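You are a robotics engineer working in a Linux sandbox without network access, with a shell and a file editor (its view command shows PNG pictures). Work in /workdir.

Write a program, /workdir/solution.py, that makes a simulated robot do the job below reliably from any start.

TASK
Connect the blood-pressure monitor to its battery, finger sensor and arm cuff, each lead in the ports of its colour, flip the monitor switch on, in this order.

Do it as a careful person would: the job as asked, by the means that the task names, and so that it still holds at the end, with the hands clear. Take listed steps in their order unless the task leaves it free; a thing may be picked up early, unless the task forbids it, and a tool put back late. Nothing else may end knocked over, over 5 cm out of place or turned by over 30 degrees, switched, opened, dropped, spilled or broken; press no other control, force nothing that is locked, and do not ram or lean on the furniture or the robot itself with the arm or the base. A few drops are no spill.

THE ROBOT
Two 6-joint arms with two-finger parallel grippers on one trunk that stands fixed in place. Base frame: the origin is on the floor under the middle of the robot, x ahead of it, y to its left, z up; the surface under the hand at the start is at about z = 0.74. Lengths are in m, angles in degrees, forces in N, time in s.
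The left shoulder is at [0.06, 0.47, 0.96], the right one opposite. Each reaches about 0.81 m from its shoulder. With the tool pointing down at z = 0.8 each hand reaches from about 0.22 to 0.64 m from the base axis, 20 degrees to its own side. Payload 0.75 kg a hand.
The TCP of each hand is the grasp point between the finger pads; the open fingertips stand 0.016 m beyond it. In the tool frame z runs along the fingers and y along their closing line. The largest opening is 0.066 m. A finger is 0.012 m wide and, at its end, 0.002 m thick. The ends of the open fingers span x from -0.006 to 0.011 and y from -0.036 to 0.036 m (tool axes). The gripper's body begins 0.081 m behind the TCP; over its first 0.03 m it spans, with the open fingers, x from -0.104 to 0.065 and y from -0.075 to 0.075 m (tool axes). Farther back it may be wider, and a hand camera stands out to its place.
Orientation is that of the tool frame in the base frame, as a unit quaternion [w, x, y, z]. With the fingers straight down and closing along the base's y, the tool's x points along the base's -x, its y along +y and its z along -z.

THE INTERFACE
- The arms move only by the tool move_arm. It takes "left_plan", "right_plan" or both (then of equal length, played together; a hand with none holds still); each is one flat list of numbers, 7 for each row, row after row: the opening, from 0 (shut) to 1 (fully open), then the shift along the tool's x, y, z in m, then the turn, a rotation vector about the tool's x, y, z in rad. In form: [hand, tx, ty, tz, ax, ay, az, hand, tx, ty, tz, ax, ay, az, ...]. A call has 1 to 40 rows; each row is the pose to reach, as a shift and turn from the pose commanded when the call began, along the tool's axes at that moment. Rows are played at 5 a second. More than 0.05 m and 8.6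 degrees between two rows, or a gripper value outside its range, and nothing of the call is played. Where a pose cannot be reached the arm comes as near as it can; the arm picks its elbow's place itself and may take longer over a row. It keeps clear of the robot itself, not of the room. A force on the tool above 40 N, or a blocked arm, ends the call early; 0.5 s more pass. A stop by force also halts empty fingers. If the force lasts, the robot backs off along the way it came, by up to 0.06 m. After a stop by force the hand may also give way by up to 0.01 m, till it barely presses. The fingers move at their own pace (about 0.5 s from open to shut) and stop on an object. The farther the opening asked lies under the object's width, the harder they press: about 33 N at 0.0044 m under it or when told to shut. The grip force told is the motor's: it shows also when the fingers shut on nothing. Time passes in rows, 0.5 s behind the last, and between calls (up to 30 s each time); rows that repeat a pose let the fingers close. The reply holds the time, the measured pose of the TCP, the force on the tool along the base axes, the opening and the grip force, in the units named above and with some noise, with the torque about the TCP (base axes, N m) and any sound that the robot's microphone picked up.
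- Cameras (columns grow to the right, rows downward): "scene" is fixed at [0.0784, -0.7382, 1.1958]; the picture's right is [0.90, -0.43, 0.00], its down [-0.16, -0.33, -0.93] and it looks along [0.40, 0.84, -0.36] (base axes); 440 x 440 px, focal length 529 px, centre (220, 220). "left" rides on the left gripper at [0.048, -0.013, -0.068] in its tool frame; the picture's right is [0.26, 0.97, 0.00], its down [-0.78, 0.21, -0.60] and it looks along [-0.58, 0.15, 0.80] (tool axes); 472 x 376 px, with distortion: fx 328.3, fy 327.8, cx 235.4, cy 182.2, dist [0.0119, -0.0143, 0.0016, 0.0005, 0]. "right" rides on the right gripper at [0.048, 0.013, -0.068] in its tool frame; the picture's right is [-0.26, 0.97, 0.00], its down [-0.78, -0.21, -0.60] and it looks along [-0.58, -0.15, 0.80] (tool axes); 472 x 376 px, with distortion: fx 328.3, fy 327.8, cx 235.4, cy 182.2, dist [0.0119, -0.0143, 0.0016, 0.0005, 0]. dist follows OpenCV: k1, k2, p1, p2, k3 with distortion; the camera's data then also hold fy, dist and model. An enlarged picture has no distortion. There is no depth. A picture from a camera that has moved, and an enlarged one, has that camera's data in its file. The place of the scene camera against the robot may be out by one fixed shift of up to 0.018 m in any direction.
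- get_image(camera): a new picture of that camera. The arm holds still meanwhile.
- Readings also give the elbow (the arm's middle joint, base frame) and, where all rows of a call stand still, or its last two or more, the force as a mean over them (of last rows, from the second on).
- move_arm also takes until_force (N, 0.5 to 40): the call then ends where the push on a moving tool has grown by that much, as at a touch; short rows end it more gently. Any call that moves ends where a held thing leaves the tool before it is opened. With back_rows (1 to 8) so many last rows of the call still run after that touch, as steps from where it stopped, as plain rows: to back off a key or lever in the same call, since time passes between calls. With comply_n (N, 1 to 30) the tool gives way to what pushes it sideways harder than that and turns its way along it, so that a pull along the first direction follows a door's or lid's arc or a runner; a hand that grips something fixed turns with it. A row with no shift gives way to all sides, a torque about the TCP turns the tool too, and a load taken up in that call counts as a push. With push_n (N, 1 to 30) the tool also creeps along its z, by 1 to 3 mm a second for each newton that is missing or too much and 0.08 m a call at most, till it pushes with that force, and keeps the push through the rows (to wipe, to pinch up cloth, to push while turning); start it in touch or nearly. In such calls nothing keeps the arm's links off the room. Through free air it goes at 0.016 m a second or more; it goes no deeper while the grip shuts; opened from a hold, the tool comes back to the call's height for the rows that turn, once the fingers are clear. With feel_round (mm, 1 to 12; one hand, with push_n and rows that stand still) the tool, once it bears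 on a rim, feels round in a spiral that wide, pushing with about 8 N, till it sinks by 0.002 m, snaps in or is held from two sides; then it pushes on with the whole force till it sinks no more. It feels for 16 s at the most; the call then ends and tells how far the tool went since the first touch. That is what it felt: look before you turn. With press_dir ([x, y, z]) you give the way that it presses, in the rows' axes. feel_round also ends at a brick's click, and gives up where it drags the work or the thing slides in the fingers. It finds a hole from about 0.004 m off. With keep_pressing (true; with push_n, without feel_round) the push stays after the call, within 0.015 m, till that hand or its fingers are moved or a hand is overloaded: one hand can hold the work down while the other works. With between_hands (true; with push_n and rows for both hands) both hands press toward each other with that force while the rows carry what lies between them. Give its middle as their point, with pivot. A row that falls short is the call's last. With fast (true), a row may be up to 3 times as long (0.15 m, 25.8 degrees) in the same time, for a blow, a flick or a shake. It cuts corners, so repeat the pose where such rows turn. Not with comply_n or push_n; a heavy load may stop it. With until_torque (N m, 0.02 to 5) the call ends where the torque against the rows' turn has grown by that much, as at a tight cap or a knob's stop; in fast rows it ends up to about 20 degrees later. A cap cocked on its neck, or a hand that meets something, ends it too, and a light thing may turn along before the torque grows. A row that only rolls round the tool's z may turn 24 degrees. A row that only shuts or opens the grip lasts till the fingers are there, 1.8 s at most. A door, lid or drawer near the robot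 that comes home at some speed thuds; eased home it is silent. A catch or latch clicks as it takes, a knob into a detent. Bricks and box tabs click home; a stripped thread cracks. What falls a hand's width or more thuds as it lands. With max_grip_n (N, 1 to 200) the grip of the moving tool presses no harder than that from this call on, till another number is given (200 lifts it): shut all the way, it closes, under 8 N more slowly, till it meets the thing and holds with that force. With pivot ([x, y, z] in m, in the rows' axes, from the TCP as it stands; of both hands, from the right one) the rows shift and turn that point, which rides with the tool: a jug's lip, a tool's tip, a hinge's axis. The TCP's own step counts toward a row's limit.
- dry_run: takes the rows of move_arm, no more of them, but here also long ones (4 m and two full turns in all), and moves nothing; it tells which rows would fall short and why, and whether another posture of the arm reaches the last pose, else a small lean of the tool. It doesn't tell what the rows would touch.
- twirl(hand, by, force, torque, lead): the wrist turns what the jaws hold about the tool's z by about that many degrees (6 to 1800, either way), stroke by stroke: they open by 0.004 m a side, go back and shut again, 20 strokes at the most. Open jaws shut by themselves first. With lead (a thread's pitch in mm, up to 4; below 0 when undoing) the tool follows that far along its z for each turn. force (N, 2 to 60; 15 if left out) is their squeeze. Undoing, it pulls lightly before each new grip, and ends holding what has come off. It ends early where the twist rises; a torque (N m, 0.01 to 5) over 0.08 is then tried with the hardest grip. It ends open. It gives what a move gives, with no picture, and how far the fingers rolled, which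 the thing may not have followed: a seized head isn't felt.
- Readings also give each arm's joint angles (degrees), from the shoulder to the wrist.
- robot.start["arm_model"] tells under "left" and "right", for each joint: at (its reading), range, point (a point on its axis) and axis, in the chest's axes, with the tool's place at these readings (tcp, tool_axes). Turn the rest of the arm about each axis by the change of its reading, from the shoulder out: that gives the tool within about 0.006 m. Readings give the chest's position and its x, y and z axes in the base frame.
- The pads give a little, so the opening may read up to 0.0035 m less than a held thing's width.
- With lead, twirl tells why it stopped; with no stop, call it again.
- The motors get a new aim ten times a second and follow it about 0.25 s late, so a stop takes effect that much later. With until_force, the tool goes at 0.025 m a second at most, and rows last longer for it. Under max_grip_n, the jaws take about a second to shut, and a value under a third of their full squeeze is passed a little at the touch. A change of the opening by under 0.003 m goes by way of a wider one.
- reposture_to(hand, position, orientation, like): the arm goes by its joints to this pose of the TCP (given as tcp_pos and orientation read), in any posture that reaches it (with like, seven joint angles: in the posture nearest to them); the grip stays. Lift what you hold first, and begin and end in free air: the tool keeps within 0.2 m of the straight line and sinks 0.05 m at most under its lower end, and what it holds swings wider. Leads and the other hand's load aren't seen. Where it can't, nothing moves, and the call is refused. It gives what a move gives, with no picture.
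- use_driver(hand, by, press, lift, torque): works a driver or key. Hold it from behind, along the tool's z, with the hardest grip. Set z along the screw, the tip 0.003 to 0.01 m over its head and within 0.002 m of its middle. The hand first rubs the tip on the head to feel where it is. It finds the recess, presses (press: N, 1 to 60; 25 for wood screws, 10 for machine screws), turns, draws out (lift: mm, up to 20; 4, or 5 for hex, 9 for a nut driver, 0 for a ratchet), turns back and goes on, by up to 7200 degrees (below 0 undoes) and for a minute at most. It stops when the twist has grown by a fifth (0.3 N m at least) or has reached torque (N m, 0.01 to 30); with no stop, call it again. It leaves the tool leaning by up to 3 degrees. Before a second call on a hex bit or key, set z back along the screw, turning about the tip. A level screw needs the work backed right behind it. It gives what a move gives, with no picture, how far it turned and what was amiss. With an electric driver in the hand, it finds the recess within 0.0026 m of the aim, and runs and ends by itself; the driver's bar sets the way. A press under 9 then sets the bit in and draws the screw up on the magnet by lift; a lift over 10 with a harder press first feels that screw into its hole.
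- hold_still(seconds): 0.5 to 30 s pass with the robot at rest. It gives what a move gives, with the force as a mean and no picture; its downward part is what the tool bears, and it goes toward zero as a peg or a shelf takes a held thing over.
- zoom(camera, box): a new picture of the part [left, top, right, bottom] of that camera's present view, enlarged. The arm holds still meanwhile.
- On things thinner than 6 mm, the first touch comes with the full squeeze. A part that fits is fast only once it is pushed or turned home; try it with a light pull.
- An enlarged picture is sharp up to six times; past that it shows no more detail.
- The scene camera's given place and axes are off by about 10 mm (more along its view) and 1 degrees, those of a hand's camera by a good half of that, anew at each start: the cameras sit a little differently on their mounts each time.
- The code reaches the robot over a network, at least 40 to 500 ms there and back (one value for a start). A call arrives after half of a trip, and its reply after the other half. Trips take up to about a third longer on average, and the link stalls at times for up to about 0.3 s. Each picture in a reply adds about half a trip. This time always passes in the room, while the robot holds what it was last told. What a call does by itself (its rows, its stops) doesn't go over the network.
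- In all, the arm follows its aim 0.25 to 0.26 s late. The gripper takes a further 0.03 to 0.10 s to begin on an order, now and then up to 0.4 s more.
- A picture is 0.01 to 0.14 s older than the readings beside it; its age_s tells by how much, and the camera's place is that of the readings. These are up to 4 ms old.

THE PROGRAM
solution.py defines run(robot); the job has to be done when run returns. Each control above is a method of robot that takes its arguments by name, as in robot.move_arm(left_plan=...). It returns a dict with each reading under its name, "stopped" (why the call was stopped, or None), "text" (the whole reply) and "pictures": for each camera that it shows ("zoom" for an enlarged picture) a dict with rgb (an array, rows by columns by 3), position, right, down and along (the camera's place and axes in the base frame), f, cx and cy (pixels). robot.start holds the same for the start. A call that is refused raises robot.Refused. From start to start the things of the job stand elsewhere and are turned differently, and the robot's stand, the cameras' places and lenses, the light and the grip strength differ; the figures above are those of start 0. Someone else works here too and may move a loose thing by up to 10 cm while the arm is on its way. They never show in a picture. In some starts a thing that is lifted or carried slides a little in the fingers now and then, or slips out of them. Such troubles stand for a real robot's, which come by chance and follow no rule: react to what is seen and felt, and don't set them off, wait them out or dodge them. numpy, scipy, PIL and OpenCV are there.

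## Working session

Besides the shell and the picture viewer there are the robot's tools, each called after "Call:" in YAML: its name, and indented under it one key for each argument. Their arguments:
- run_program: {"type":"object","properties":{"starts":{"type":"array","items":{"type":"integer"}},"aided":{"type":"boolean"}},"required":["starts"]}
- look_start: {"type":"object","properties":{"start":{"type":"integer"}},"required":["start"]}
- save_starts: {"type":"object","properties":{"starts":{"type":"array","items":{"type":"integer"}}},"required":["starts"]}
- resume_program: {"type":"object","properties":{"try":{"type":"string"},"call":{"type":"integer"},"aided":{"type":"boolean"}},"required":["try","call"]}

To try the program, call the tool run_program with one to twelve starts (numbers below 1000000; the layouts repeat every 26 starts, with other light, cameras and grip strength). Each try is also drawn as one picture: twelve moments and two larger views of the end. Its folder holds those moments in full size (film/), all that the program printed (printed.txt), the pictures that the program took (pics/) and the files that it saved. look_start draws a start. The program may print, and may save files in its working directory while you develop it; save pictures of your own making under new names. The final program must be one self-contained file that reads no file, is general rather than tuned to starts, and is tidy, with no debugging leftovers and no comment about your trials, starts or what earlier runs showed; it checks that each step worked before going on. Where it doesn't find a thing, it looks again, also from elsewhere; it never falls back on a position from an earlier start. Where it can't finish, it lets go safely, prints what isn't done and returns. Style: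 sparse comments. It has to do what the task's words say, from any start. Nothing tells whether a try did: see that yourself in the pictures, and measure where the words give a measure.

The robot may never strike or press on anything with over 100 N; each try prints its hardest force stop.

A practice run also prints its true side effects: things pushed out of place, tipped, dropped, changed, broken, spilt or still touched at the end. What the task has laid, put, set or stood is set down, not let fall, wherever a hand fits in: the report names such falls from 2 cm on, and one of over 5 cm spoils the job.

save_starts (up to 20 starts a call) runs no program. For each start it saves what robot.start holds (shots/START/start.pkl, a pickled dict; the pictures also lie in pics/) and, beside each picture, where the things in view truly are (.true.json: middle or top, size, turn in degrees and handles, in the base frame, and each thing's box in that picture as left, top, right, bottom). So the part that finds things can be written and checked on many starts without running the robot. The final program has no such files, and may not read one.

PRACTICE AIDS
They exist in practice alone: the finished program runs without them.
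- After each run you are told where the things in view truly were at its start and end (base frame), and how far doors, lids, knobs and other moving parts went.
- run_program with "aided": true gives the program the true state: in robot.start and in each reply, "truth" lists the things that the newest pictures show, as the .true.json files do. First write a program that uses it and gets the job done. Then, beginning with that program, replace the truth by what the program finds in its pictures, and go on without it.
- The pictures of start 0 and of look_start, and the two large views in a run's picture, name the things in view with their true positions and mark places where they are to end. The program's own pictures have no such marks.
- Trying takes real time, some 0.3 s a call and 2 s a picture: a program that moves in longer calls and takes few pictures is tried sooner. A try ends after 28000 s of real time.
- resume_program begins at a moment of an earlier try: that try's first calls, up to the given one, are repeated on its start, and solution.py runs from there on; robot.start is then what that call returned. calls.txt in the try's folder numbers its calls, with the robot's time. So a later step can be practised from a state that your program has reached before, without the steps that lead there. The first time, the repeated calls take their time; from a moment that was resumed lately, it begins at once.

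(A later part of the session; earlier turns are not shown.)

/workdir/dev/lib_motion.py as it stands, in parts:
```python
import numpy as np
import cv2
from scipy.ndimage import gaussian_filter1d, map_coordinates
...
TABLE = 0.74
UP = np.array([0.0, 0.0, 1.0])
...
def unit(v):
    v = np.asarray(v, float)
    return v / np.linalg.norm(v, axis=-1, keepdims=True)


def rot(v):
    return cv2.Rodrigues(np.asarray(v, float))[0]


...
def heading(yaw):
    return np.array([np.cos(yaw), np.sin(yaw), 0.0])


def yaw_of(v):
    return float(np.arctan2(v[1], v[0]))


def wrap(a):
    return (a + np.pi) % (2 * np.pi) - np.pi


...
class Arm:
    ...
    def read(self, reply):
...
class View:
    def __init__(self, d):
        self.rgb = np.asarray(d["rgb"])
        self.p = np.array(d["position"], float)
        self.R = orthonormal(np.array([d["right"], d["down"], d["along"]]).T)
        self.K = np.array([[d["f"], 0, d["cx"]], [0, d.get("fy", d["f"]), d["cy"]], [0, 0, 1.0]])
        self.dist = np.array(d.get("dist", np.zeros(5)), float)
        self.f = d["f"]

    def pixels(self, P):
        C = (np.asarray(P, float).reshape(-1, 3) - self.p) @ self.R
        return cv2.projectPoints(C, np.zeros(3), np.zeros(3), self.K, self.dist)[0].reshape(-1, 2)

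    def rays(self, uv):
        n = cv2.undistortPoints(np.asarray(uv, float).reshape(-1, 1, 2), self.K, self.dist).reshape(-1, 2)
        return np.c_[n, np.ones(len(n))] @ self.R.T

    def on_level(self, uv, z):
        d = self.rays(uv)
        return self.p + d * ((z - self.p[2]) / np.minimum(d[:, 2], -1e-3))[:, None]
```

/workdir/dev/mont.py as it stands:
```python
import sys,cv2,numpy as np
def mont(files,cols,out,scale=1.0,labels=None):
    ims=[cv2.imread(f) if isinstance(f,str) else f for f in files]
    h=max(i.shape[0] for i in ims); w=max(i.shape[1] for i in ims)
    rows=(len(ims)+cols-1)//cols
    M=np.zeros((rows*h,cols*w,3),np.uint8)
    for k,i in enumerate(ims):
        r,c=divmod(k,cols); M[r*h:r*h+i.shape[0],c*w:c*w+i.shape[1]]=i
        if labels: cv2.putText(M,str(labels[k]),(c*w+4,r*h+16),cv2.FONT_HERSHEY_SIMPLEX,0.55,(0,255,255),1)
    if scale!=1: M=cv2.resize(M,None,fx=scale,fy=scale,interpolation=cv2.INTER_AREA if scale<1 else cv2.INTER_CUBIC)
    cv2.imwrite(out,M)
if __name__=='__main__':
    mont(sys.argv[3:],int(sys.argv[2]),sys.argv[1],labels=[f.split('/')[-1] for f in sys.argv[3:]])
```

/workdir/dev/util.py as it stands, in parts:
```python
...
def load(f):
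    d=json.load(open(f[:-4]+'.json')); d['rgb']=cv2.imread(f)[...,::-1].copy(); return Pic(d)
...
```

View /workdir/dev/m.png

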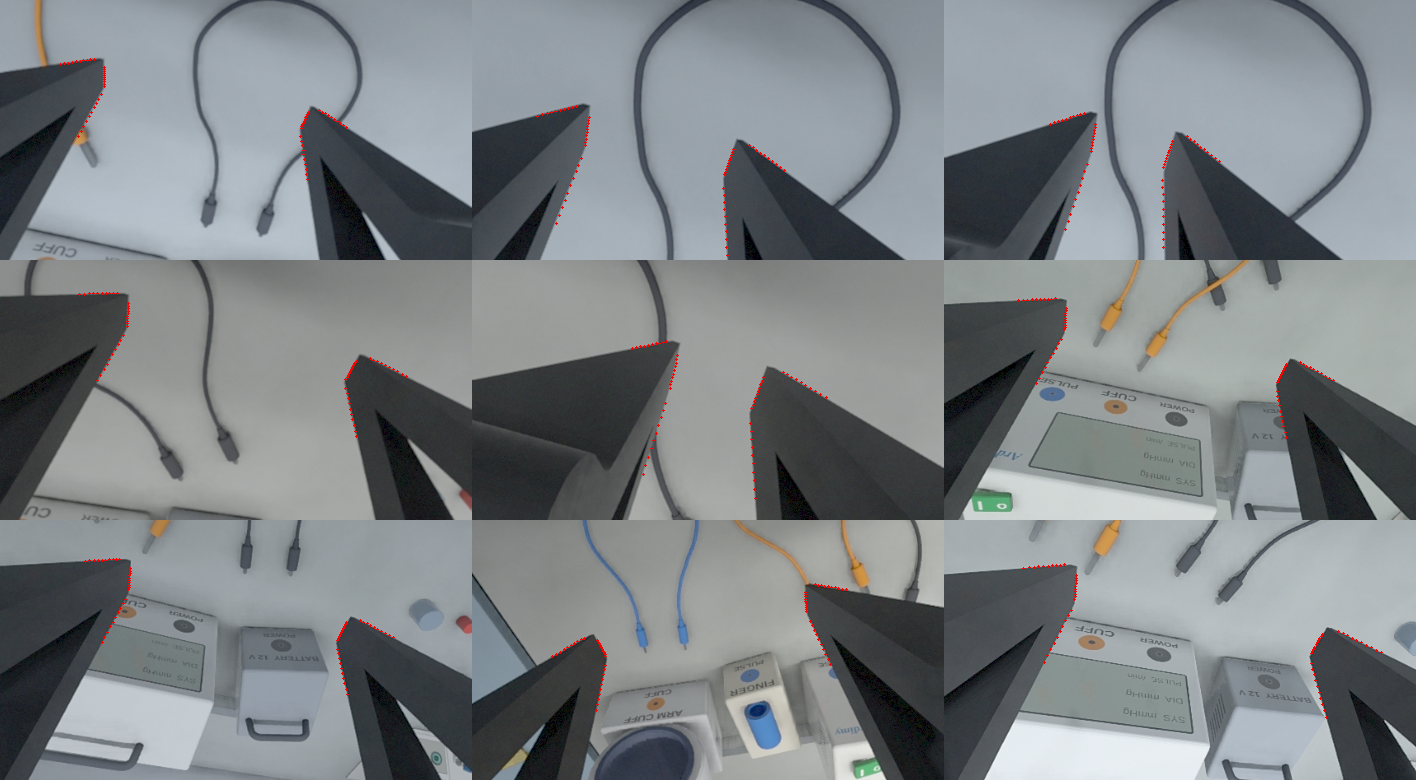

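```bash
cd /workdir
cat > dev/lib_vision.py <<'E'


def sample(image, uv):
    return map_coordinates(image, [uv[..., 1], uv[..., 0]], order=1, mode="nearest")


def inside(view, uv, margin=3):
    h, w = view.rgb.shape[:2]
    return (uv[..., 0] > margin) & (uv[..., 0] < w - 1 - margin) & (uv[..., 1] > margin) & (uv[..., 1] < h - 1 - margin)


def falling_edges(image, uv, normals, span):
    """Where the image falls most steeply along each normal, and how steeply."""
    s = np.arange(-span, span + 0.01, 0.25)
    profiles = sample(image, uv[:, None] + normals[:, None] * s[None, :, None])
    slope = -4 * gaussian_filter1d(profiles, 3, axis=1, order=1, mode="nearest")
    best = (slope * (1 - 0.4 * (s / span) ** 2)).argmax(1)
    return uv + normals * s[best][:, None], slope[np.arange(len(uv)), best]


def outward(view, points, tangents, away):
    uv = view.pixels(points)
    t = unit(view.pixels(points + 1e-4 * tangents) - uv)
    n = np.c_[t[:, 1], -t[:, 0]]
    return uv, n * np.sign(((view.pixels(points + 1e-4 * away) - uv) * n).sum(1))[:, None]


def finger_corners(gap, side):
    """Outline of a fingertip in the tool frame: outer edge, tip, inner edge."""
    c = np.array([[11.9, 8.2, 0.4], [8.8, 1.75, 15.4], [8.6, 0.0, 15.4], [-1.0, -0.1, 15.1], [-8.2, 1.9, -4.9]]) * 1e-3
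    c[:, 1] = side * (c[:, 1] + gap / 2)
    return c


def finger_outline(gap):
    points, tangents, away = [], [], []
    for side in (-1, 1):
        c = finger_corners(gap, side)
        for a, b in ((c[0], c[1]), (c[2], c[3]), (c[3], c[4])):
            p = a + (b - a) * np.linspace(0.12, 0.88, 10)[:, None]
            points.append(p)
            tangents.append(np.tile(unit(b - a), (10, 1)))
            away.append(p - (c[0] + c[4]) / 2)
    return np.vstack(points), np.vstack(tangents), np.vstack(away)


def fit_mount(view, gap):
    """The camera's true place on the gripper, from the fingertips in a view given in the tool frame."""
    grey = cv2.GaussianBlur(view.rgb.astype(np.float32).mean(2), (0, 0), 1.0)
    points, tangents, away = finger_outline(gap)
    _, normals = outward(view, points, tangents, away)
    r = np.arange(-0.021, 0.022, 0.0015)
    shifts = np.stack(np.meshgrid(r, r, r), -1).reshape(-1, 3)
    C = (points[::2] - shifts[:, None] - view.p) @ view.R
    uv = C[..., :2] / C[..., 2:] * view.f + view.K[:2, 2]
    log = np.log(grey + 10)
    contrast = np.clip(sample(log, uv + 4 * normals[::2]) - sample(log, uv - 4 * normals[::2]), -0.7, 0.7)
    x = np.r_[shifts[contrast.mean(1).argmax()], 0, 0, 0]

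    def placed(x):
        return view.moved(rot(x[3:]), x[:3])

    for span in (8, 4, 3):
        uv, normals = outward(placed(x), points, tangents, away)
        edges, steep = falling_edges(-grey, uv, normals, span)
        ok = steep > 0.4 * np.median(steep)
        fit = least_squares(lambda x: np.r_[((placed(x).pixels(points) - edges) * normals).sum(1) * ok / 0.3,
                                            x[:3] / 0.007, x[3:] / 0.007], x, loss="soft_l1", x_scale=1e-3)
        x = fit.x
    return placed(x), float(np.mean(ok & (np.abs(fit.fun[:len(ok)]) < 2)))


PLUGS = {"black": (0.007, 0.00275, 0.0095), "blue": (0.0065, 0.00175, 0.014), "orange": (0.0075, 0.0032, 0.030)}
HALF_BODY, SLEEVE = 0.013, 0.012


def tint(view, colour):
    """About 1 on the colour, about 0 on the bare table."""
    rgb = cv2.GaussianBlur(view.rgb.astype(np.float32), (0, 0), 0.7) / view.white
    r, g, b = rgb[..., 0], rgb[..., 1], rgb[..., 2]
    if colour == "blue":
        return (b - r) / (b + r + 0.15) / 0.6
    if colour == "orange":
        return (r - b) / (b + r + 0.15) / 0.7
    top = rgb.max(2)
    small = cv2.resize(top, None, fx=0.125, fy=0.125, interpolation=cv2.INTER_AREA)
    size = int(view.f / 200) * 2 + 5
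    level = cv2.morphologyEx(small, cv2.MORPH_CLOSE, np.ones((size, size), np.uint8))
    level = cv2.resize(cv2.blur(level, (3, 3)), top.shape[::-1])
    return (1 - top / np.maximum(level, 0.4)) / 0.7 - np.clip(2 * (top - rgb.min(2)) / (top + 0.2) - 0.5, 0, 1)


def across(axis):
    side = unit(np.cross(UP, axis))
    return side, np.cross(axis, side)


def plug_outline(view, colour, centre, axis):
    """Points on the silhouette of a plug's body, with tangents and outward directions."""
    radius = PLUGS[colour][0]
    eye = view.p - centre
    along = eye @ axis
    toward = unit(eye - along * axis)
    side = np.cross(axis, toward)
    graze = np.arccos(min(radius / np.linalg.norm(eye - along * axis), 0.99))
    points, tangents, away = [], [], []
    for sign in (-1, 1):
        out = np.cos(graze) * toward + sign * np.sin(graze) * side
        for s in np.linspace(-0.85, 0.85, 10) * HALF_BODY:
            points.append(centre + s * axis + radius * out)
            tangents.append(axis)
            away.append(out)
    for end in (-1, 1):
        faces_eye = end * along > HALF_BODY
        arc = np.linspace(graze + 0.1, 2 * np.pi - graze - 0.1, 14) if faces_eye else np.linspace(-graze + 0.1, graze - 0.1, 14)
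        for a in arc:
            out = np.cos(a) * toward + np.sin(a) * side
            if faces_eye and abs(np.sin(a)) * radius < (0.0045 if end < 0 else PLUGS[colour][1] + 0.0005):
                continue
            points.append(centre + end * HALF_BODY * axis + radius * out)
            tangents.append(np.cross(axis, out))
            away.append(end * axis)
    return np.array(points), np.array(tangents), np.array(away)


def fit_plug(view, colour, centre, axis, spans=(0.004, 0.002, 0.001, 0.001), slack=0.02, pitch_slack=0.05):
    """Refine a plug's middle and axis on the edges of its body; also gives the share of edges that fit."""
    image = tint(view, colour)
    hidden = view.finger_mask()
    centre0, axis0 = centre, axis
    for span in spans:
        scale = view.f / np.linalg.norm(centre - view.p)
        points, tangents, away = plug_outline(view, colour, centre, axis)
        uv, normals = outward(view, points, tangents, away)
        edges, steep = falling_edges(image, uv, normals, max(span * scale, 2))
        seen = inside(view, uv) & (sample(hidden, uv) < 0.5)
        ok = seen & (steep > 0.05) & (sample(image, edges - normals * max(2, 0.001 * scale)) > 0.55)
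        if ok.sum() < 8:
            return centre, axis, 0.0
        turns, local = np.array(across(axis)), points - centre

        def misfit(x):
            R = rot(x[3:] @ turns)
            off = ((view.pixels(centre + x[:3] + local @ R.T) - edges) * normals).sum(1)[ok]
            return np.r_[off / max(0.0001 * scale, 0.3), (centre + x[:3] - centre0) / slack,
                         ((R @ axis)[2] - axis0[2]) / pitch_slack, x[4] / 0.3]

        fit = least_squares(misfit, np.zeros(5), loss="soft_l1", x_scale=[1e-3] * 3 + [0.05] * 2, max_nfev=15)
        centre, axis = centre + fit.x[:3], rot(fit.x[3:] @ turns) @ axis
    return centre, axis, float((np.abs(fit.fun[:ok.sum()]) < 2.5).sum() / max(seen.sum(), 0.6 * len(seen)))


def plug_template(colour):
    """Spots (along, sideways) round a lying plug, and the weight of its colour at each."""
    radius, _, pin = PLUGS[colour]
    body = [(s, t, 1 / 15) for s in np.linspace(-0.009, 0.009, 5) for t in (-0.004, 0, 0.004)]
    tail = [(s, 0, 0.12) for s in (-0.018, -0.023, -0.028, -0.033)]
    flank = [(s, t * (radius + 0.005), -0.1) for s in np.linspace(-0.012, 0.012, 4) for t in (-1, 1)]
    neck = [(s, t * 0.008, -0.08) for s in (-0.024, 0.022) for t in (-1, 1)]
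    nose = [(s, 0, -0.12) for s in (0.024, 0.028, 0.032, 0.036)]
    return np.array(body + tail + flank + neck + nose)


def find_plugs(view, colour):
    """Plugs lying on the table in a whole picture: (score, middle, axis), best first."""
    radius = PLUGS[colour][0]
    image = np.clip(tint(view, colour) * 2 - 0.5, 0, 1) * (1 - view.finger_mask())
    thick = cv2.distanceTransform((image > 0.5).astype(np.uint8), cv2.DIST_L2, 5)
    v, u = np.nonzero(thick > 3)
    if not len(u):
        return []
    spots = view.on_level(np.c_[u, v], TABLE + radius)
    size = thick[v, u] * ((spots - view.p) @ view.R[:, 2]) / view.f / radius
    spots = spots[(size > 0.6) & (size < 1.6) & (spots[:, 0] > 0.16) & (spots[:, 0] < 0.56) & (np.abs(spots[:, 1]) < 0.43)]
    spots = np.unique(np.round(spots / 0.0015), axis=0) * 0.0015
    if not len(spots):
        return []
    template = plug_template(colour)
    yaws = np.radians(np.arange(0, 360, 7.5))
    scores = []
    for yaw in yaws:
        offsets = template[:, :1] * heading(yaw) + template[:, 1:2] * heading(yaw + np.pi / 2)
        uv = view.pixels(spots[:, None] + offsets).reshape(len(spots), -1, 2)
        scores.append(sample(image, uv) @ template[:, 2])
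    scores, found = np.array(scores), []
    for i in np.argsort(-scores.max(0)):
        if scores[:, i].max() > 0.75 and all(np.linalg.norm(spots[i] - c) > 0.014 for _, c, _ in found):
            found.append((float(scores[:, i].max()), spots[i], heading(yaws[scores[:, i].argmax()])))
    return found
E
python3 - <<'E'
import re
s=open('/workdir/dev/lib_motion.py').read()
s=s.replace("import numpy as np\n","import copy\n\nimport numpy as np\n",1)
s=s.replace('''        self.f = d["f"]
''','''        self.f = d["f"]
        self.white = self.hand = None

    def moved(self, R, shift):
        view = copy.copy(self)
        view.p, view.R = R @ self.p + shift, R @ self.R
        return view

    def finger_mask(self):
        mask = np.zeros(self.rgb.shape[:2], np.uint8)
        p, R, gap = self.hand
        for side in (-1, 1):
            uv = self.pixels(p + finger_corners(gap, side) @ R.T)
            ends = [uv[4] + 3000 * unit(uv[4] - uv[3]), uv[0] + 3000 * unit(uv[0] - uv[1])]
            cv2.fillPoly(mask, [np.round(np.vstack([uv, ends])).astype(np.int32)], 1)
        return cv2.dilate(mask, np.ones((7, 7), np.uint8)).astype(np.float32)
''')
open('/workdir/dev/lib_motion.py','w').write(s)
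E
cat > dev/off.py <<'E'
import sys,pickle,glob,json,time
for f in ('lib_motion','lib_vision'): exec(open(f'/workdir/dev/{f}.py').read())
from mont import mont
np.set_printoptions(precision=2,suppress=True,linewidth=170)
def q2R(q):
    w,*v=unit(q); return rot(2*np.arctan2(np.linalg.norm(v),w)*unit(v))
def bright(v): return np.ascontiguousarray((255*(v.rgb[...,::-1]/255.)**0.6).astype(np.uint8))
def dots(im,uv,c=(0,0,255),r=1):
    for u in uv:
        if np.all(np.abs(u)<5000): cv2.circle(im,tuple(np.round(u).astype(int)),r,c,-1)
def startview(s,side):
    st=pickle.load(open(f'/workdir/shots/{s}/start.pkl','rb'))
    p,R,gap=np.array(st[side+'_tcp_pos']),q2R(st[side+'_orientation']),st[side+'_finger_gap']
    v=View(st['pictures'][side]).moved(R.T,-R.T@p)
    m,q=fit_mount(v,gap); w=m.moved(R,p); w.hand=(p,R,gap)
    w.white=np.median(w.rgb[:100,140:330].reshape(-1,3),axis=0)
    return w,q,(m.p-v.p)*1e3
def truth(s):
    th={}
    for c in ['scene','left','right']:
        for t in json.load(open(f'/workdir/shots/{s}/pics/000_{c}.true.json'))['things']: th[(t['name'],tuple(t['centre']))]=t
    return list(th.values())
E
cat > dev/a5.py <<'E'
from off import *
ims=[]
for s in range(26):
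  T=truth(s); o=f'{s}'
  for side in ('left','right'):
    t0=time.time(); v,q,d=startview(s,side); im=bright(v); o+=f' | q{q:.2f}'
    for col in PLUGS:
        for sc,c,a in find_plugs(v,col):
            c2,a2,g=fit_plug(v,col,c,a)
            tt=min([t for t in T if t['name']==col+' plug'],key=lambda t:np.linalg.norm(t['centre']-c2))
            ya=np.radians(tt['yaw']+90); tc=np.array(tt['centre'])+heading(ya)*(SLEEVE-PLUGS[col][2])/2
            o+=' %s%.1f/%.1f:%.0f,%.0f'%(col[2],sc,g,np.linalg.norm(c2-tc)*1e3,np.degrees(wrap(yaw_of(a2)-ya)))
            dots(im,v.pixels(plug_outline(v,col,c2,a2)[0]),r=0); dots(im,v.pixels(c2+a2*0.03),(0,255,0),2)
    ims.append(im[:200])
  print(o)
mont(ims[:16],4,'m.png')
E
cd dev; time python3 a5.py
```

```text
0 | q0.93 a1.3/0.7:28,-2 a1.3/0.6:18,3 a1.1/0.6:52,-167 a1.1/0.6:14,-167 a1.0/0.4:35,-54 a0.8/0.0:179,151 a1.5/1.0:21,3 a1.5/1.0:22,2 a1.2/0.6:32,1 a1.2/0.7:24,172 | q0.98 a1.4/0.8:553,-34 a1.4/0.8:246,161 a1.1/0.8:557,143 a1.1/0.7:559,-34 a1.0/0.7:554,145 a1.0/0.7:554,-34 a1.0/0.3:251,138 a0.9/0.4:307,131 a0.9/0.3:351,146 a0.8/0.4:317,130 u1.5/1.0:23,1 u1.5/1.0:25,0 u1.1/0.7:24,174 u1.0/0.5:28,171 u0.9/1.0:147,-135 u0.9/0.5:152,59 a1.0/0.0:20,-92 a0.8/0.5:336,-48 a0.8/0.7:332,137
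1 | q0.97 a1.5/1.0:18,-0 a1.5/1.0:19,-2 a1.3/0.6:25,169 a1.2/0.5:30,-169 a1.0/0.6:92,54 a0.9/0.4:82,171 a0.9/0.0:169,-119 a0.9/0.7:115,24 a0.9/0.5:78,-126 a0.8/0.4:59,-124 a0.8/0.3:79,132 a0.8/0.6:108,39 a0.8/0.7:88,-125 a0.8/0.4:87,-11 a1.5/1.0:19,-10 a1.5/1.0:29,-6 | q0.98 a1.1/0.5:290,140 a0.9/0.3:390,147 a0.8/0.6:356,-120 u1.5/1.0:30,-2 u1.5/1.0:33,-3 u1.2/0.8:65,1 u1.1/0.7:32,173 u0.9/1.0:159,27 a1.5/1.0:25,2 a1.4/1.0:46,1 a1.1/0.5:21,169
2 | q1.00 a1.5/1.0:33,3 a1.5/1.0:36,2 a1.2/0.8:43,3 a1.2/0.5:50,-166 a1.0/1.0:81,58 a1.0/0.5:116,111 a0.9/0.7:142,52 a0.9/0.4:160,19 a0.9/0.5:48,-67 a0.9/0.5:37,-66 a0.8/0.3:35,119 a0.8/0.5:58,-66 a0.8/0.6:83,113 a0.8/0.2:115,56 a0.8/0.7:76,-68 a0.8/0.5:109,-146 a0.8/0.5:315,137 u1.5/1.0:29,-8 u1.1/0.6:101,-164 u0.9/0.7:183,85 u0.8/0.5:178,-103 a1.5/1.0:31,2 a1.5/1.0:34,3 a1.2/0.6:41,-170 a1.2/0.6:42,172 | q0.98 a0.9/0.4:382,-166 a0.8/0.5:365,-70 a0.8/0.2:424,-82 u1.5/1.0:31,-2 u1.5/1.0:50,-3 u1.2/0.8:53,-1 u1.1/0.7:51,171 a1.5/1.0:51,8 a1.5/1.0:53,9 a1.1/0.5:40,-160 a1.1/0.5:55,168
3 | q0.98 a1.5/1.0:25,-3 a1.5/1.0:21,-4 a1.3/0.5:19,-173 a1.3/0.7:21,178 a1.1/0.3:179,3 a1.5/1.0:20,-9 a1.5/1.0:20,-7 a1.2/0.7:27,-7 a1.1/0.5:27,158 a1.1/0.5:29,-7 | q0.92 a1.1/0.9:191,7 a0.9/0.4:315,-174 a0.9/0.4:323,-174 u1.5/1.0:32,0 u1.4/1.0:31,1 u1.2/0.5:50,0 u1.1/0.6:26,-171 u0.9/0.5:27,-168 a1.5/1.0:28,2 a1.5/1.0:30,4 a1.1/0.6:34,8 a1.1/0.5:35,167
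4 | q0.95 a1.5/1.0:22,-1 a1.5/1.0:21,-1 a1.2/0.5:39,-169 a1.2/0.6:16,-1 a1.1/0.4:44,-167 a1.1/1.0:101,37 a1.0/0.6:77,81 a1.0/0.7:137,28 a0.9/0.5:77,-91 a0.9/0.4:105,-109 a0.9/0.6:81,-91 a0.8/0.5:76,89 a0.8/0.2:97,67 a0.8/0.3:186,121 a0.8/0.7:80,90 a0.8/0.0:175,-50 a0.8/0.0:88,-72 a1.5/1.0:22,-1 a1.4/1.0:24,-2 a1.1/0.5:22,0 | q0.92 a1.4/0.9:602,-12 a1.1/0.7:618,165 a1.1/0.8:603,-13 a1.1/0.7:606,-14 a1.0/0.7:609,-15 a1.0/0.8:604,-14 a1.0/0.7:604,166 a1.0/0.5:145,-24 a1.0/0.8:602,166 a1.0/0.7:606,-13 a1.0/0.3:366,164 a1.0/0.7:607,161 a0.9/0.8:601,167 a0.8/0.3:372,162 u1.5/1.0:18,-2 u1.4/1.0:19,-1 u1.1/0.5:30,-1 u1.1/0.5:29,-1 u1.0/0.5:30,168 u1.0/0.6:42,169 a1.1/0.0:23,-91 a0.8/0.5:350,-55
5 | q0.98 a1.5/1.0:8,2 a1.5/1.0:9,1 a1.3/0.6:11,-172 a1.3/0.5:25,-166 a1.1/0.4:121,-96 a1.0/0.2:110,-5 a1.0/0.6:124,82 a0.9/0.6:100,-96 a0.8/0.7:117,82 a0.8/0.4:115,-172 a0.8/0.0:126,-150 a1.5/1.0:17,0 a1.4/0.9:43,1 a1.2/0.5:4,-166 a1.1/0.5:33,1 | q0.97 a1.1/0.7:257,169 a1.0/0.8:195,-35 a1.0/0.6:264,72 a1.0/0.5:312,-108 a0.9/0.4:341,166 a0.9/0.6:298,-105 a0.9/0.5:661,134 a0.8/0.4:388,-99 a0.8/0.2:329,166 a0.8/0.5:350,-10 a0.8/0.7:280,75 a0.8/0.3:362,-124 u1.5/1.0:12,0 u1.5/1.0:13,-1 u1.1/0.6:31,-0 u1.1/0.6:43,173 a1.5/1.0:9,8 a1.5/1.0:13,11 a1.2/0.4:33,-10 a1.1/0.6:32,-10
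6 | q0.95 a1.5/1.0:10,0 a1.5/1.0:9,0 a1.3/0.6:20,-171 a1.3/0.6:25,-169 a1.1/0.6:24,-2 a1.0/1.0:97,25 a1.0/0.5:118,-93 a1.0/0.7:121,77 a0.8/0.5:118,-172 a0.8/0.4:149,-98 a0.8/0.6:91,-122 a0.8/0.6:109,-104 a0.8/0.8:141,-171 a0.8/0.7:116,79 u1.1/0.6:14,30 u0.9/1.0:194,108 u0.8/0.5:189,-102 a1.5/1.0:10,-1 a1.5/1.0:14,-0 a1.1/0.6:32,1 a1.1/0.6:33,-169 | q0.97 a1.1/0.3:315,159 u1.5/1.0:14,1 u1.2/0.0:16,-32 u1.2/0.6:18,173
7 | q0.98 a1.5/1.0:11,2 a1.5/1.0:13,3 a1.2/0.6:22,176 a1.2/0.5:28,174 a1.1/0.5:11,3 a1.0/1.0:89,81 a1.0/1.0:108,60 a1.0/0.8:75,118 a0.9/0.4:65,-157 a0.9/0.5:61,-62 a0.9/0.4:62,-63 a0.8/0.4:72,-107 a0.8/0.3:77,-127 a0.8/0.3:285,-22 a0.8/0.4:82,-135 a1.5/1.0:11,-2 a1.5/1.0:13,-1 a1.2/0.5:26,165 a1.2/0.5:21,-169 a1.1/0.5:23,-1 | q1.00 a1.0/0.8:253,8 a1.0/0.3:243,-158 a0.9/0.4:350,-164 a0.8/0.4:270,-147 a0.8/0.8:301,8 a0.8/0.4:366,-162 u1.5/1.0:28,-0 u1.4/1.0:28,1 u1.2/0.7:27,-173 u1.1/0.7:30,-173 a1.5/1.0:21,4 a1.5/1.0:18,3 a1.2/0.6:31,-166 a1.1/0.6:15,-168
8 | q0.92 a1.5/1.0:26,1 a1.2/0.6:23,-170 a1.0/0.7:90,97 a0.9/0.5:240,153 a0.8/0.4:110,-82 u1.3/1.0:83,-1 u0.9/0.4:72,-173 u0.8/0.0:26,13 a1.5/1.0:46,-2 a1.4/1.0:46,-2 a1.2/0.6:38,170 a1.1/0.7:41,-170 | q0.90 a1.1/0.0:138,-109 a1.0/0.9:212,20 a0.9/0.4:407,162 a0.8/0.8:351,90 a0.8/0.4:330,-173 a0.8/0.3:411,108 a0.8/0.3:429,178 u1.5/1.0:20,-3 u1.5/1.0:21,-3 u1.1/0.6:34,-4 u0.8/1.0:87,51 a1.5/1.0:13,-2 a1.2/0.5:18,163 a1.1/0.5:33,-3 a1.0/0.5:17,-3 a0.9/0.0:10,-22
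9 | q1.00 a1.5/1.0:27,5 a1.5/1.0:26,5 a1.3/0.7:32,-168 a1.3/0.5:35,172 a1.1/1.0:137,45 a1.1/0.5:26,3 a1.1/0.5:34,4 a1.0/0.7:177,157 a1.0/0.8:122,83 a1.0/1.0:96,-150 a0.9/0.9:193,-41 a0.9/0.4:103,-99 a0.9/0.2:125,-82 a0.9/0.7:192,-33 a0.8/0.5:112,-98 a0.8/0.4:191,146 a0.8/0.7:130,44 a0.8/0.4:117,-163 u0.8/1.0:251,-49 a1.5/1.0:21,5 a1.5/1.0:25,6 a1.2/0.5:32,4 a1.1/0.5:27,-163 | q0.97 a1.3/0.9:157,-43 a1.2/0.9:177,-43 a1.1/0.4:385,81 a1.0/0.5:50,-180 a1.0/0.8:283,65 a0.9/0.5:323,-103 a0.9/0.5:56,-2 a0.9/0.7:296,77 a0.8/0.5:328,-96 a0.8/0.9:454,-101 a0.8/0.3:347,161 a0.8/0.0:52,-38 a0.8/0.4:405,-113 u1.5/1.0:27,-5 u1.5/1.0:47,-5 u1.1/0.6:31,173 a1.5/1.0:49,7 a1.5/1.0:50,10 a1.2/0.5:57,-7 a1.1/0.5:53,163
10 | q0.98 a1.5/1.0:25,2 a1.5/1.0:25,2 a1.2/0.5:40,-169 a1.2/0.6:40,-171 a1.1/0.3:135,-95 a1.1/0.8:110,-139 a1.0/0.9:107,68 a1.0/0.4:67,-111 a0.9/0.4:82,-178 a0.9/0.3:130,23 a0.9/0.5:106,61 a0.9/0.7:100,70 a0.9/0.4:75,-111 a0.8/0.3:64,142 a0.8/0.4:102,0 a0.8/0.4:110,0 a0.8/0.6:114,54 a0.8/0.4:101,-179 a1.5/1.0:21,-1 a1.5/1.0:24,0 a1.3/0.8:27,2 a1.1/0.5:24,1 a1.1/0.4:36,-165 | q0.88 a1.2/0.7:180,-27 a1.2/0.9:233,-30 a1.0/0.4:382,164 a0.8/0.4:384,165 u1.5/1.0:11,-2 u1.5/1.0:12,0 u1.2/0.5:18,-170 u1.1/0.5:27,-170 a1.5/1.0:4,9 a1.1/0.4:21,168 a1.1/0.0:9,-88 a0.9/0.0:6,-80
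11 | q1.00 a1.5/1.0:14,0 a1.5/1.0:15,1 a1.2/0.6:34,-167 a1.2/0.5:26,168 a1.0/0.5:268,-29 a1.0/0.4:170,29 a1.0/1.0:71,51 a1.0/0.6:148,94 a1.0/0.5:65,-177 a0.9/0.4:70,-151 a0.8/0.6:141,-88 a0.8/0.4:84,-89 a0.8/0.0:193,61 a0.8/0.5:90,10 a0.8/0.4:74,-88 a0.8/0.0:171,54 a0.8/0.4:73,-152 a0.8/0.0:67,-171 a1.5/1.0:13,-6 a1.5/1.0:14,-4 a1.1/0.5:28,166 a1.1/0.4:34,-164 | q1.00 a1.5/0.9:8,9 a1.1/0.5:170,177 a1.1/0.8:141,1 a1.0/0.4:196,-165 a0.9/0.6:211,105 a0.9/0.4:183,175 a0.9/0.4:278,177 a0.8/0.6:262,-72 a0.8/0.8:240,-74 a0.8/0.2:313,-86 u1.5/1.0:30,-0 u1.4/1.0:33,-1 u1.1/0.8:40,180 u1.1/0.7:41,-177 u0.8/1.0:124,155 a1.5/1.0:21,1 a1.2/0.6:8,169
12 | q0.98 a1.5/1.0:10,3 a1.5/1.0:10,2 a1.3/0.5:20,172 a1.2/0.5:18,170 a1.0/0.6:152,80 a0.9/0.4:111,-165 a0.9/0.4:122,-81 a0.8/0.6:134,96 a0.8/0.5:110,-85 a0.8/0.0:118,163 a0.8/0.0:57,-1 a0.8/0.0:227,103 a0.8/0.7:121,-83 a1.5/1.0:12,-1 a1.5/1.0:15,-3 a1.2/0.5:25,2 a1.2/0.6:18,171 | q1.00 a1.3/0.8:207,-163 a1.0/0.6:511,1 a1.0/0.3:265,176 a0.8/0.4:271,176 u1.5/1.0:12,4 u1.5/1.0:15,3 u1.2/0.6:7,176 u1.2/0.5:26,4 u1.1/0.5:13,-165 u0.9/0.8:99,-141 u0.8/0.5:103,55 a1.5/1.0:18,4 a1.2/0.5:17,-163 a1.1/0.6:33,5 a1.1/0.4:112,174 a0.8/0.6:295,-96 a0.8/0.7:285,90
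13 | q0.98 a1.5/1.0:8,0 a1.5/1.0:3,1 a1.3/0.5:18,-170 a1.2/0.6:24,-168 a1.1/0.5:67,-95 a1.0/0.7:56,84 a0.9/0.7:18,0 a0.9/0.5:39,-96 a0.8/0.6:40,-95 a1.5/1.0:15,-1 a1.5/1.0:28,0 a1.2/0.5:30,-0 | q0.92 a1.4/0.9:600,-14 a1.3/0.7:600,169 a1.2/0.7:599,171 a1.1/0.4:624,165 a1.1/0.7:600,-14 a1.1/0.7:606,164 a1.1/0.7:605,165 a1.1/0.8:607,171 a1.0/0.7:606,164 a1.0/0.4:349,164 a0.8/0.2:345,124 a0.8/0.0:622,73 u1.5/1.0:21,-9 u1.5/1.0:22,-7 u1.1/0.7:25,-179 u1.1/0.5:17,163 u1.0/0.5:43,-6 a1.3/0.8:21,-28
14 | q0.95 a1.5/1.0:21,3 a1.5/1.0:24,2 a1.3/0.8:203,151 a1.3/0.7:23,175 a1.2/0.7:18,-172 a1.1/0.0:195,5 a1.0/1.0:69,25 a1.0/0.7:72,78 a1.0/0.5:72,-176 a0.9/0.4:215,-44 a0.9/0.3:76,-99 a0.8/0.6:174,-1 a0.8/0.4:69,76 a0.8/0.4:84,-175 u0.9/1.0:284,133 a1.4/1.0:25,0 a1.4/1.0:21,-2 a1.2/0.6:22,172 a1.1/0.7:19,171 | q1.00 a1.0/0.0:164,-18 a1.0/0.8:167,12 u1.5/1.0:48,2 u1.5/1.0:53,0 u1.2/0.6:65,3 u1.1/0.6:67,-170 a1.5/1.0:31,5 a1.3/0.9:79,6 a1.2/0.5:29,-163
15 | q0.97 a1.5/1.0:18,-0 a1.5/1.0:19,-1 a1.3/0.5:31,-172 a1.2/0.7:28,-177 a1.0/1.0:106,-160 a1.0/0.6:130,55 a1.0/0.4:186,6 a0.9/0.4:131,3 a0.9/0.4:116,-109 a0.9/0.6:121,71 a0.9/0.6:109,-110 a0.9/0.0:183,-11 a0.8/0.3:120,142 a0.8/0.4:106,53 a0.8/0.8:114,-109 a0.8/0.4:119,176 a0.8/0.5:164,23 a1.5/1.0:22,-9 a1.5/0.6:26,-1 a1.2/0.5:20,0 a1.2/0.6:35,-4 | q0.88 a1.3/0.6:574,165 a1.2/0.6:579,-16 a1.1/0.6:574,166 a1.1/0.4:141,3 a1.1/0.6:570,-16 a1.0/0.0:167,-18 a1.0/0.8:572,166 a1.0/0.3:356,159 a0.8/0.8:210,11 a0.8/0.4:355,159 a0.8/0.4:365,-21 a0.8/0.4:358,172 u1.5/1.0:32,1 u1.5/1.0:33,1 u1.0/0.6:41,-170 a1.5/1.0:27,1 a1.4/0.7:36,9 a1.2/0.6:36,-6
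16 | q0.97 a1.5/1.0:14,1 a1.5/1.0:15,2 a1.3/0.5:36,-167 a1.2/0.5:27,-168 a1.2/0.5:12,-0 a1.1/1.0:132,16 a1.1/0.5:12,0 a1.0/0.7:116,66 a0.9/0.4:113,180 a0.9/0.5:133,-135 a0.9/0.3:87,-115 a0.9/0.2:103,150 a0.8/0.4:122,-1 u1.0/0.5:209,110 a1.5/1.0:9,-2 a1.5/1.0:9,-1 a1.2/0.5:10,1 a1.1/0.4:27,-170 a1.1/0.5:25,169 | q0.98 a1.2/0.8:355,171 a1.0/0.3:390,142 a0.8/0.6:278,-13 a0.8/0.4:393,141 u1.4/1.0:21,-3 u1.4/1.0:23,-4 u1.1/0.7:13,170 u1.1/0.6:23,170 u0.8/1.0:148,-127 a1.5/1.0:21,-1 a1.5/1.0:25,0 a1.1/0.5:10,166 a1.1/0.6:23,-171
17 | q0.97 a1.5/1.0:23,-1 a1.5/1.0:21,-3 a1.3/0.7:11,-177 a1.2/0.6:18,-172 a1.0/0.4:122,-97 a0.9/0.6:156,72 a0.8/0.4:114,-101 a0.8/0.5:186,35 a0.8/0.2:149,163 a0.8/0.5:128,-102 a1.5/1.0:28,-5 a1.2/0.6:10,165 | q0.92 a1.3/0.8:555,-5 a1.2/0.8:565,174 a1.1/0.3:574,-27 a1.0/0.6:561,-7 a1.0/0.4:185,6 a1.0/0.5:557,175 a1.0/0.4:351,174 u1.5/1.0:22,2 u1.5/1.0:23,1 u1.1/0.6:20,-169 u1.1/0.5:40,1 u1.1/0.5:37,1 u1.1/0.5:21,-169 a1.1/0.9:22,6 a0.9/0.5:22,-9
18 | q0.98 a1.5/1.0:32,4 a1.5/1.0:25,2 a1.2/0.6:51,-174 a1.2/0.5:31,173 a1.1/0.4:29,-17 a1.1/0.8:67,116 a1.0/0.5:123,-60 a0.9/1.0:151,54 a0.9/0.5:78,-62 a0.8/0.7:67,119 a0.8/0.8:280,-4 a0.8/0.4:113,-162 u0.9/1.0:197,-73 a1.5/1.0:33,-1 a1.5/1.0:32,-2 a1.2/0.8:49,-1 a1.1/0.5:35,-169 | q0.98 a1.4/0.8:588,21 a1.1/0.7:600,-157 a1.1/0.7:601,25 a1.0/0.7:594,23 a1.0/0.4:364,-165 a1.0/0.4:287,-144 a0.9/0.4:378,-157 u1.5/1.0:16,3 u1.5/1.0:21,0 u1.2/0.5:27,6 u1.1/0.6:35,176 a1.5/1.0:20,13 a1.2/0.6:36,24 a1.1/0.0:44,-18 a0.9/0.0:33,-68
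19 | q1.00 a1.5/1.0:21,-1 a1.5/1.0:24,0 a1.2/0.5:25,-172 a1.2/0.5:24,173 a1.1/1.0:107,64 a1.1/0.4:28,-7 a1.0/0.4:40,6 a1.0/0.6:102,110 a1.0/0.4:195,-20 a0.9/0.3:114,-149 a0.9/0.6:89,-66 a0.9/0.4:111,-61 a0.8/0.3:112,108 a0.8/0.4:88,-66 a0.8/0.8:97,-65 a0.8/0.7:111,113 a1.5/1.0:22,-3 a1.5/1.0:21,-2 a1.2/0.6:30,12 | q0.98 a1.3/0.9:152,11 a1.1/0.4:340,-152 u1.5/1.0:19,0 u1.5/1.0:17,3 u1.2/0.7:9,-7 u1.1/0.5:35,2 u1.0/0.5:53,-169 u0.9/0.0:93,-37
20 | q0.97 a1.5/1.0:11,-2 a1.5/1.0:11,-1 a1.3/0.6:16,168 a1.3/0.6:27,-170 a1.0/0.6:145,61 a1.0/0.5:139,-107 a0.9/1.0:121,-164 a0.9/0.4:153,160 a0.9/0.5:200,24 a0.8/0.5:119,-107 a0.8/0.5:151,-1 a0.8/0.6:122,-106 a0.8/0.6:130,74 u0.8/0.4:244,108 a1.5/1.0:13,-8 a1.2/0.6:21,165 | q0.88 a1.3/1.0:554,-18 a1.1/0.5:688,-20 a1.1/0.9:316,74 a1.1/0.8:550,-18 a1.0/0.6:700,160 a1.0/0.6:358,162 a1.0/0.6:546,162 a1.0/0.7:546,162 a0.9/0.5:547,162 a0.9/0.7:184,24 a0.9/0.4:544,161 a0.9/0.3:391,-128 a0.8/0.3:550,161 a0.8/0.7:379,-10 a0.8/0.2:560,-177 a0.8/0.6:545,-20 a0.8/0.7:368,-10 a0.8/0.8:363,-16 a0.8/0.5:332,73 u1.5/1.0:34,-7 u1.5/1.0:27,-5 u1.1/0.6:48,166 u1.1/0.6:64,-177 a1.5/1.0:17,-4 a1.2/0.5:15,-173 a1.2/0.5:28,-4
21 | q0.95 a1.5/1.0:15,3 a1.5/1.0:12,0 a1.2/0.5:28,172 a1.2/0.5:26,175 a1.1/1.0:102,52 a1.1/0.4:22,4 a1.0/0.8:131,-16 a1.0/0.7:116,100 a0.9/0.3:119,-65 a0.9/0.4:101,-89 a0.8/0.4:98,94 a0.8/0.3:126,-149 u0.9/0.8:203,-104 u0.9/0.5:207,78 a1.5/1.0:15,1 a1.5/1.0:13,-1 a1.3/0.5:23,-1 a1.2/0.5:23,-171 | q0.90 a1.4/0.8:555,6 a1.2/0.9:131,-14 a1.1/0.7:247,-176 a1.1/0.7:332,-100 a1.1/0.7:573,-176 a1.1/0.7:558,5 a1.1/0.7:558,4 a1.0/0.7:558,5 a1.0/0.8:558,4 a1.0/0.8:570,5 a1.0/0.7:564,-176 a1.0/0.6:286,-91 a1.0/0.6:305,86 a0.9/0.3:316,175 a0.8/0.2:307,-81 u1.5/1.0:18,-4 u1.5/1.0:19,-5 u1.1/0.6:25,168 u1.1/0.5:41,-173 u0.9/1.0:115,-172 u0.8/0.5:119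,38 a1.5/1.0:10,3 a1.1/0.4:34,157 a0.8/0.6:357,-54 a0.8/0.7:348,130
22 | q1.00 a1.5/1.0:9,5 a1.5/1.0:13,3 a1.2/0.5:15,174 a1.2/0.6:15,-168 a1.0/0.5:165,-101 a1.0/0.5:166,78 a0.9/0.3:152,-177 a0.8/0.0:161,-25 a0.8/0.5:143,-100 a0.8/0.6:149,-101 a0.8/0.6:164,78 a1.5/1.0:24,0 a1.5/1.0:28,-2 a1.3/0.5:39,3 a1.2/0.5:43,2 | q0.95 a1.3/0.8:323,163 a1.1/0.8:185,-8 a1.1/0.7:318,163 a1.0/0.4:311,164 a0.9/0.7:267,77 a0.8/0.5:419,76 a0.8/0.0:293,156 a0.8/0.4:308,164 a0.8/0.6:278,-106 u1.5/1.0:25,1 u1.4/1.0:26,2 u1.2/0.4:139,163 u1.1/0.6:38,-171 u1.1/0.5:42,2 u1.0/0.5:28,171 u0.9/0.0:152,-166 u0.8/0.0:171,171 a1.4/0.0:21,-0
23 | q1.00 a1.5/1.0:23,2 a1.5/1.0:22,1 a1.3/0.5:28,-169 a1.2/0.6:19,175 a0.9/0.5:158,98 a0.9/0.3:163,-71 a0.8/0.6:132,-83 a0.8/0.4:175,97 a0.8/0.7:147,96 u1.1/0.0:28,77 u0.8/0.7:233,88 a1.5/1.0:33,1 a1.1/0.5:23,167 | q0.97 a1.0/0.4:361,176 a1.0/0.4:264,178 a0.8/0.9:335,-7 a0.8/0.0:293,-131 u1.5/1.0:26,-8 u1.5/1.0:25,-6 u1.2/0.6:35,-176 u1.1/0.6:46,-176 a1.5/1.0:26,-1 a1.2/0.6:21,-174 a0.8/0.7:238,120
24 | q0.97 a1.5/1.0:19,4 a1.5/1.0:45,12 a1.2/0.5:35,-166 a1.2/0.6:42,-165 a1.1/0.5:13,9 a1.1/0.6:21,4 a1.1/1.0:75,-134 a0.9/0.5:73,72 a0.8/0.2:52,147 u1.1/0.0:8,95 u0.8/0.7:183,121 u0.8/0.4:7,4 a1.5/1.0:16,3 a1.1/0.0:42,-7 | q1.00 a1.2/0.8:593,-3 a1.0/0.5:364,161 a0.9/0.3:251,172 a0.9/0.7:363,-11 a0.9/0.2:375,154 a0.8/0.4:280,179 a0.8/0.7:364,-12 a0.8/0.6:373,169 a0.8/0.4:262,170 a0.8/0.4:266,170 u1.5/1.0:28,-3 u1.5/1.0:33,-4 u1.1/0.6:43,167 u1.0/0.5:29,-2 u0.9/1.0:99,137 a1.5/1.0:25,-4 a1.5/1.0:27,-1 a1.2/0.5:65,165 a0.8/0.5:239,-72 a0.8/0.7:235,108
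25 | q0.95 a1.5/1.0:19,1 a1.5/1.0:19,1 a1.3/0.7:20,-176 a1.2/0.7:15,-170 a1.1/0.6:28,1 a1.1/0.5:107,-80 a1.0/1.0:121,52 a1.0/0.7:89,102 a1.0/0.5:234,-75 a0.9/0.3:211,171 a0.9/0.4:208,-97 a0.8/0.5:77,-79 a0.8/0.4:193,157 a1.5/1.0:30,1 a1.4/1.0:32,1 a1.2/0.7:34,172 a1.2/0.7:28,172 | q0.98 a1.3/0.8:552,1 a1.3/0.5:212,1 a1.1/0.4:134,10 a1.1/0.7:588,178 a1.0/0.8:557,0 a1.0/0.4:359,92 a1.0/0.7:133,13 a1.0/0.7:572,-1 a1.0/0.8:186,-17 a1.0/0.8:566,-1 a1.0/0.7:430,-93 a1.0/0.8:559,-0 a1.0/0.3:213,177 a1.0/0.0:98,-119 a1.0/0.8:572,-2 a0.9/0.4:239,-179 a0.9/0.4:427,43 a0.9/0.6:411,87 a0.8/0.7:410,-88 a0.8/0.2:316,107 a0.8/0.6:257,80 a0.8/0.4:327,-175 a0.8/0.6:320,-86 a0.8/0.5:470,-152 a0.8/0.3:346,160 a0.8/0.4:376,-87 u1.5/1.0:47,-4 u1.5/1.0:43,-4 u1.0/0.7:49,-176 u0.9/1.0:184,-143 u0.8/0.7:98,123
real	0m40.953s
user	0m40.448s
sys	0m0.704s
```

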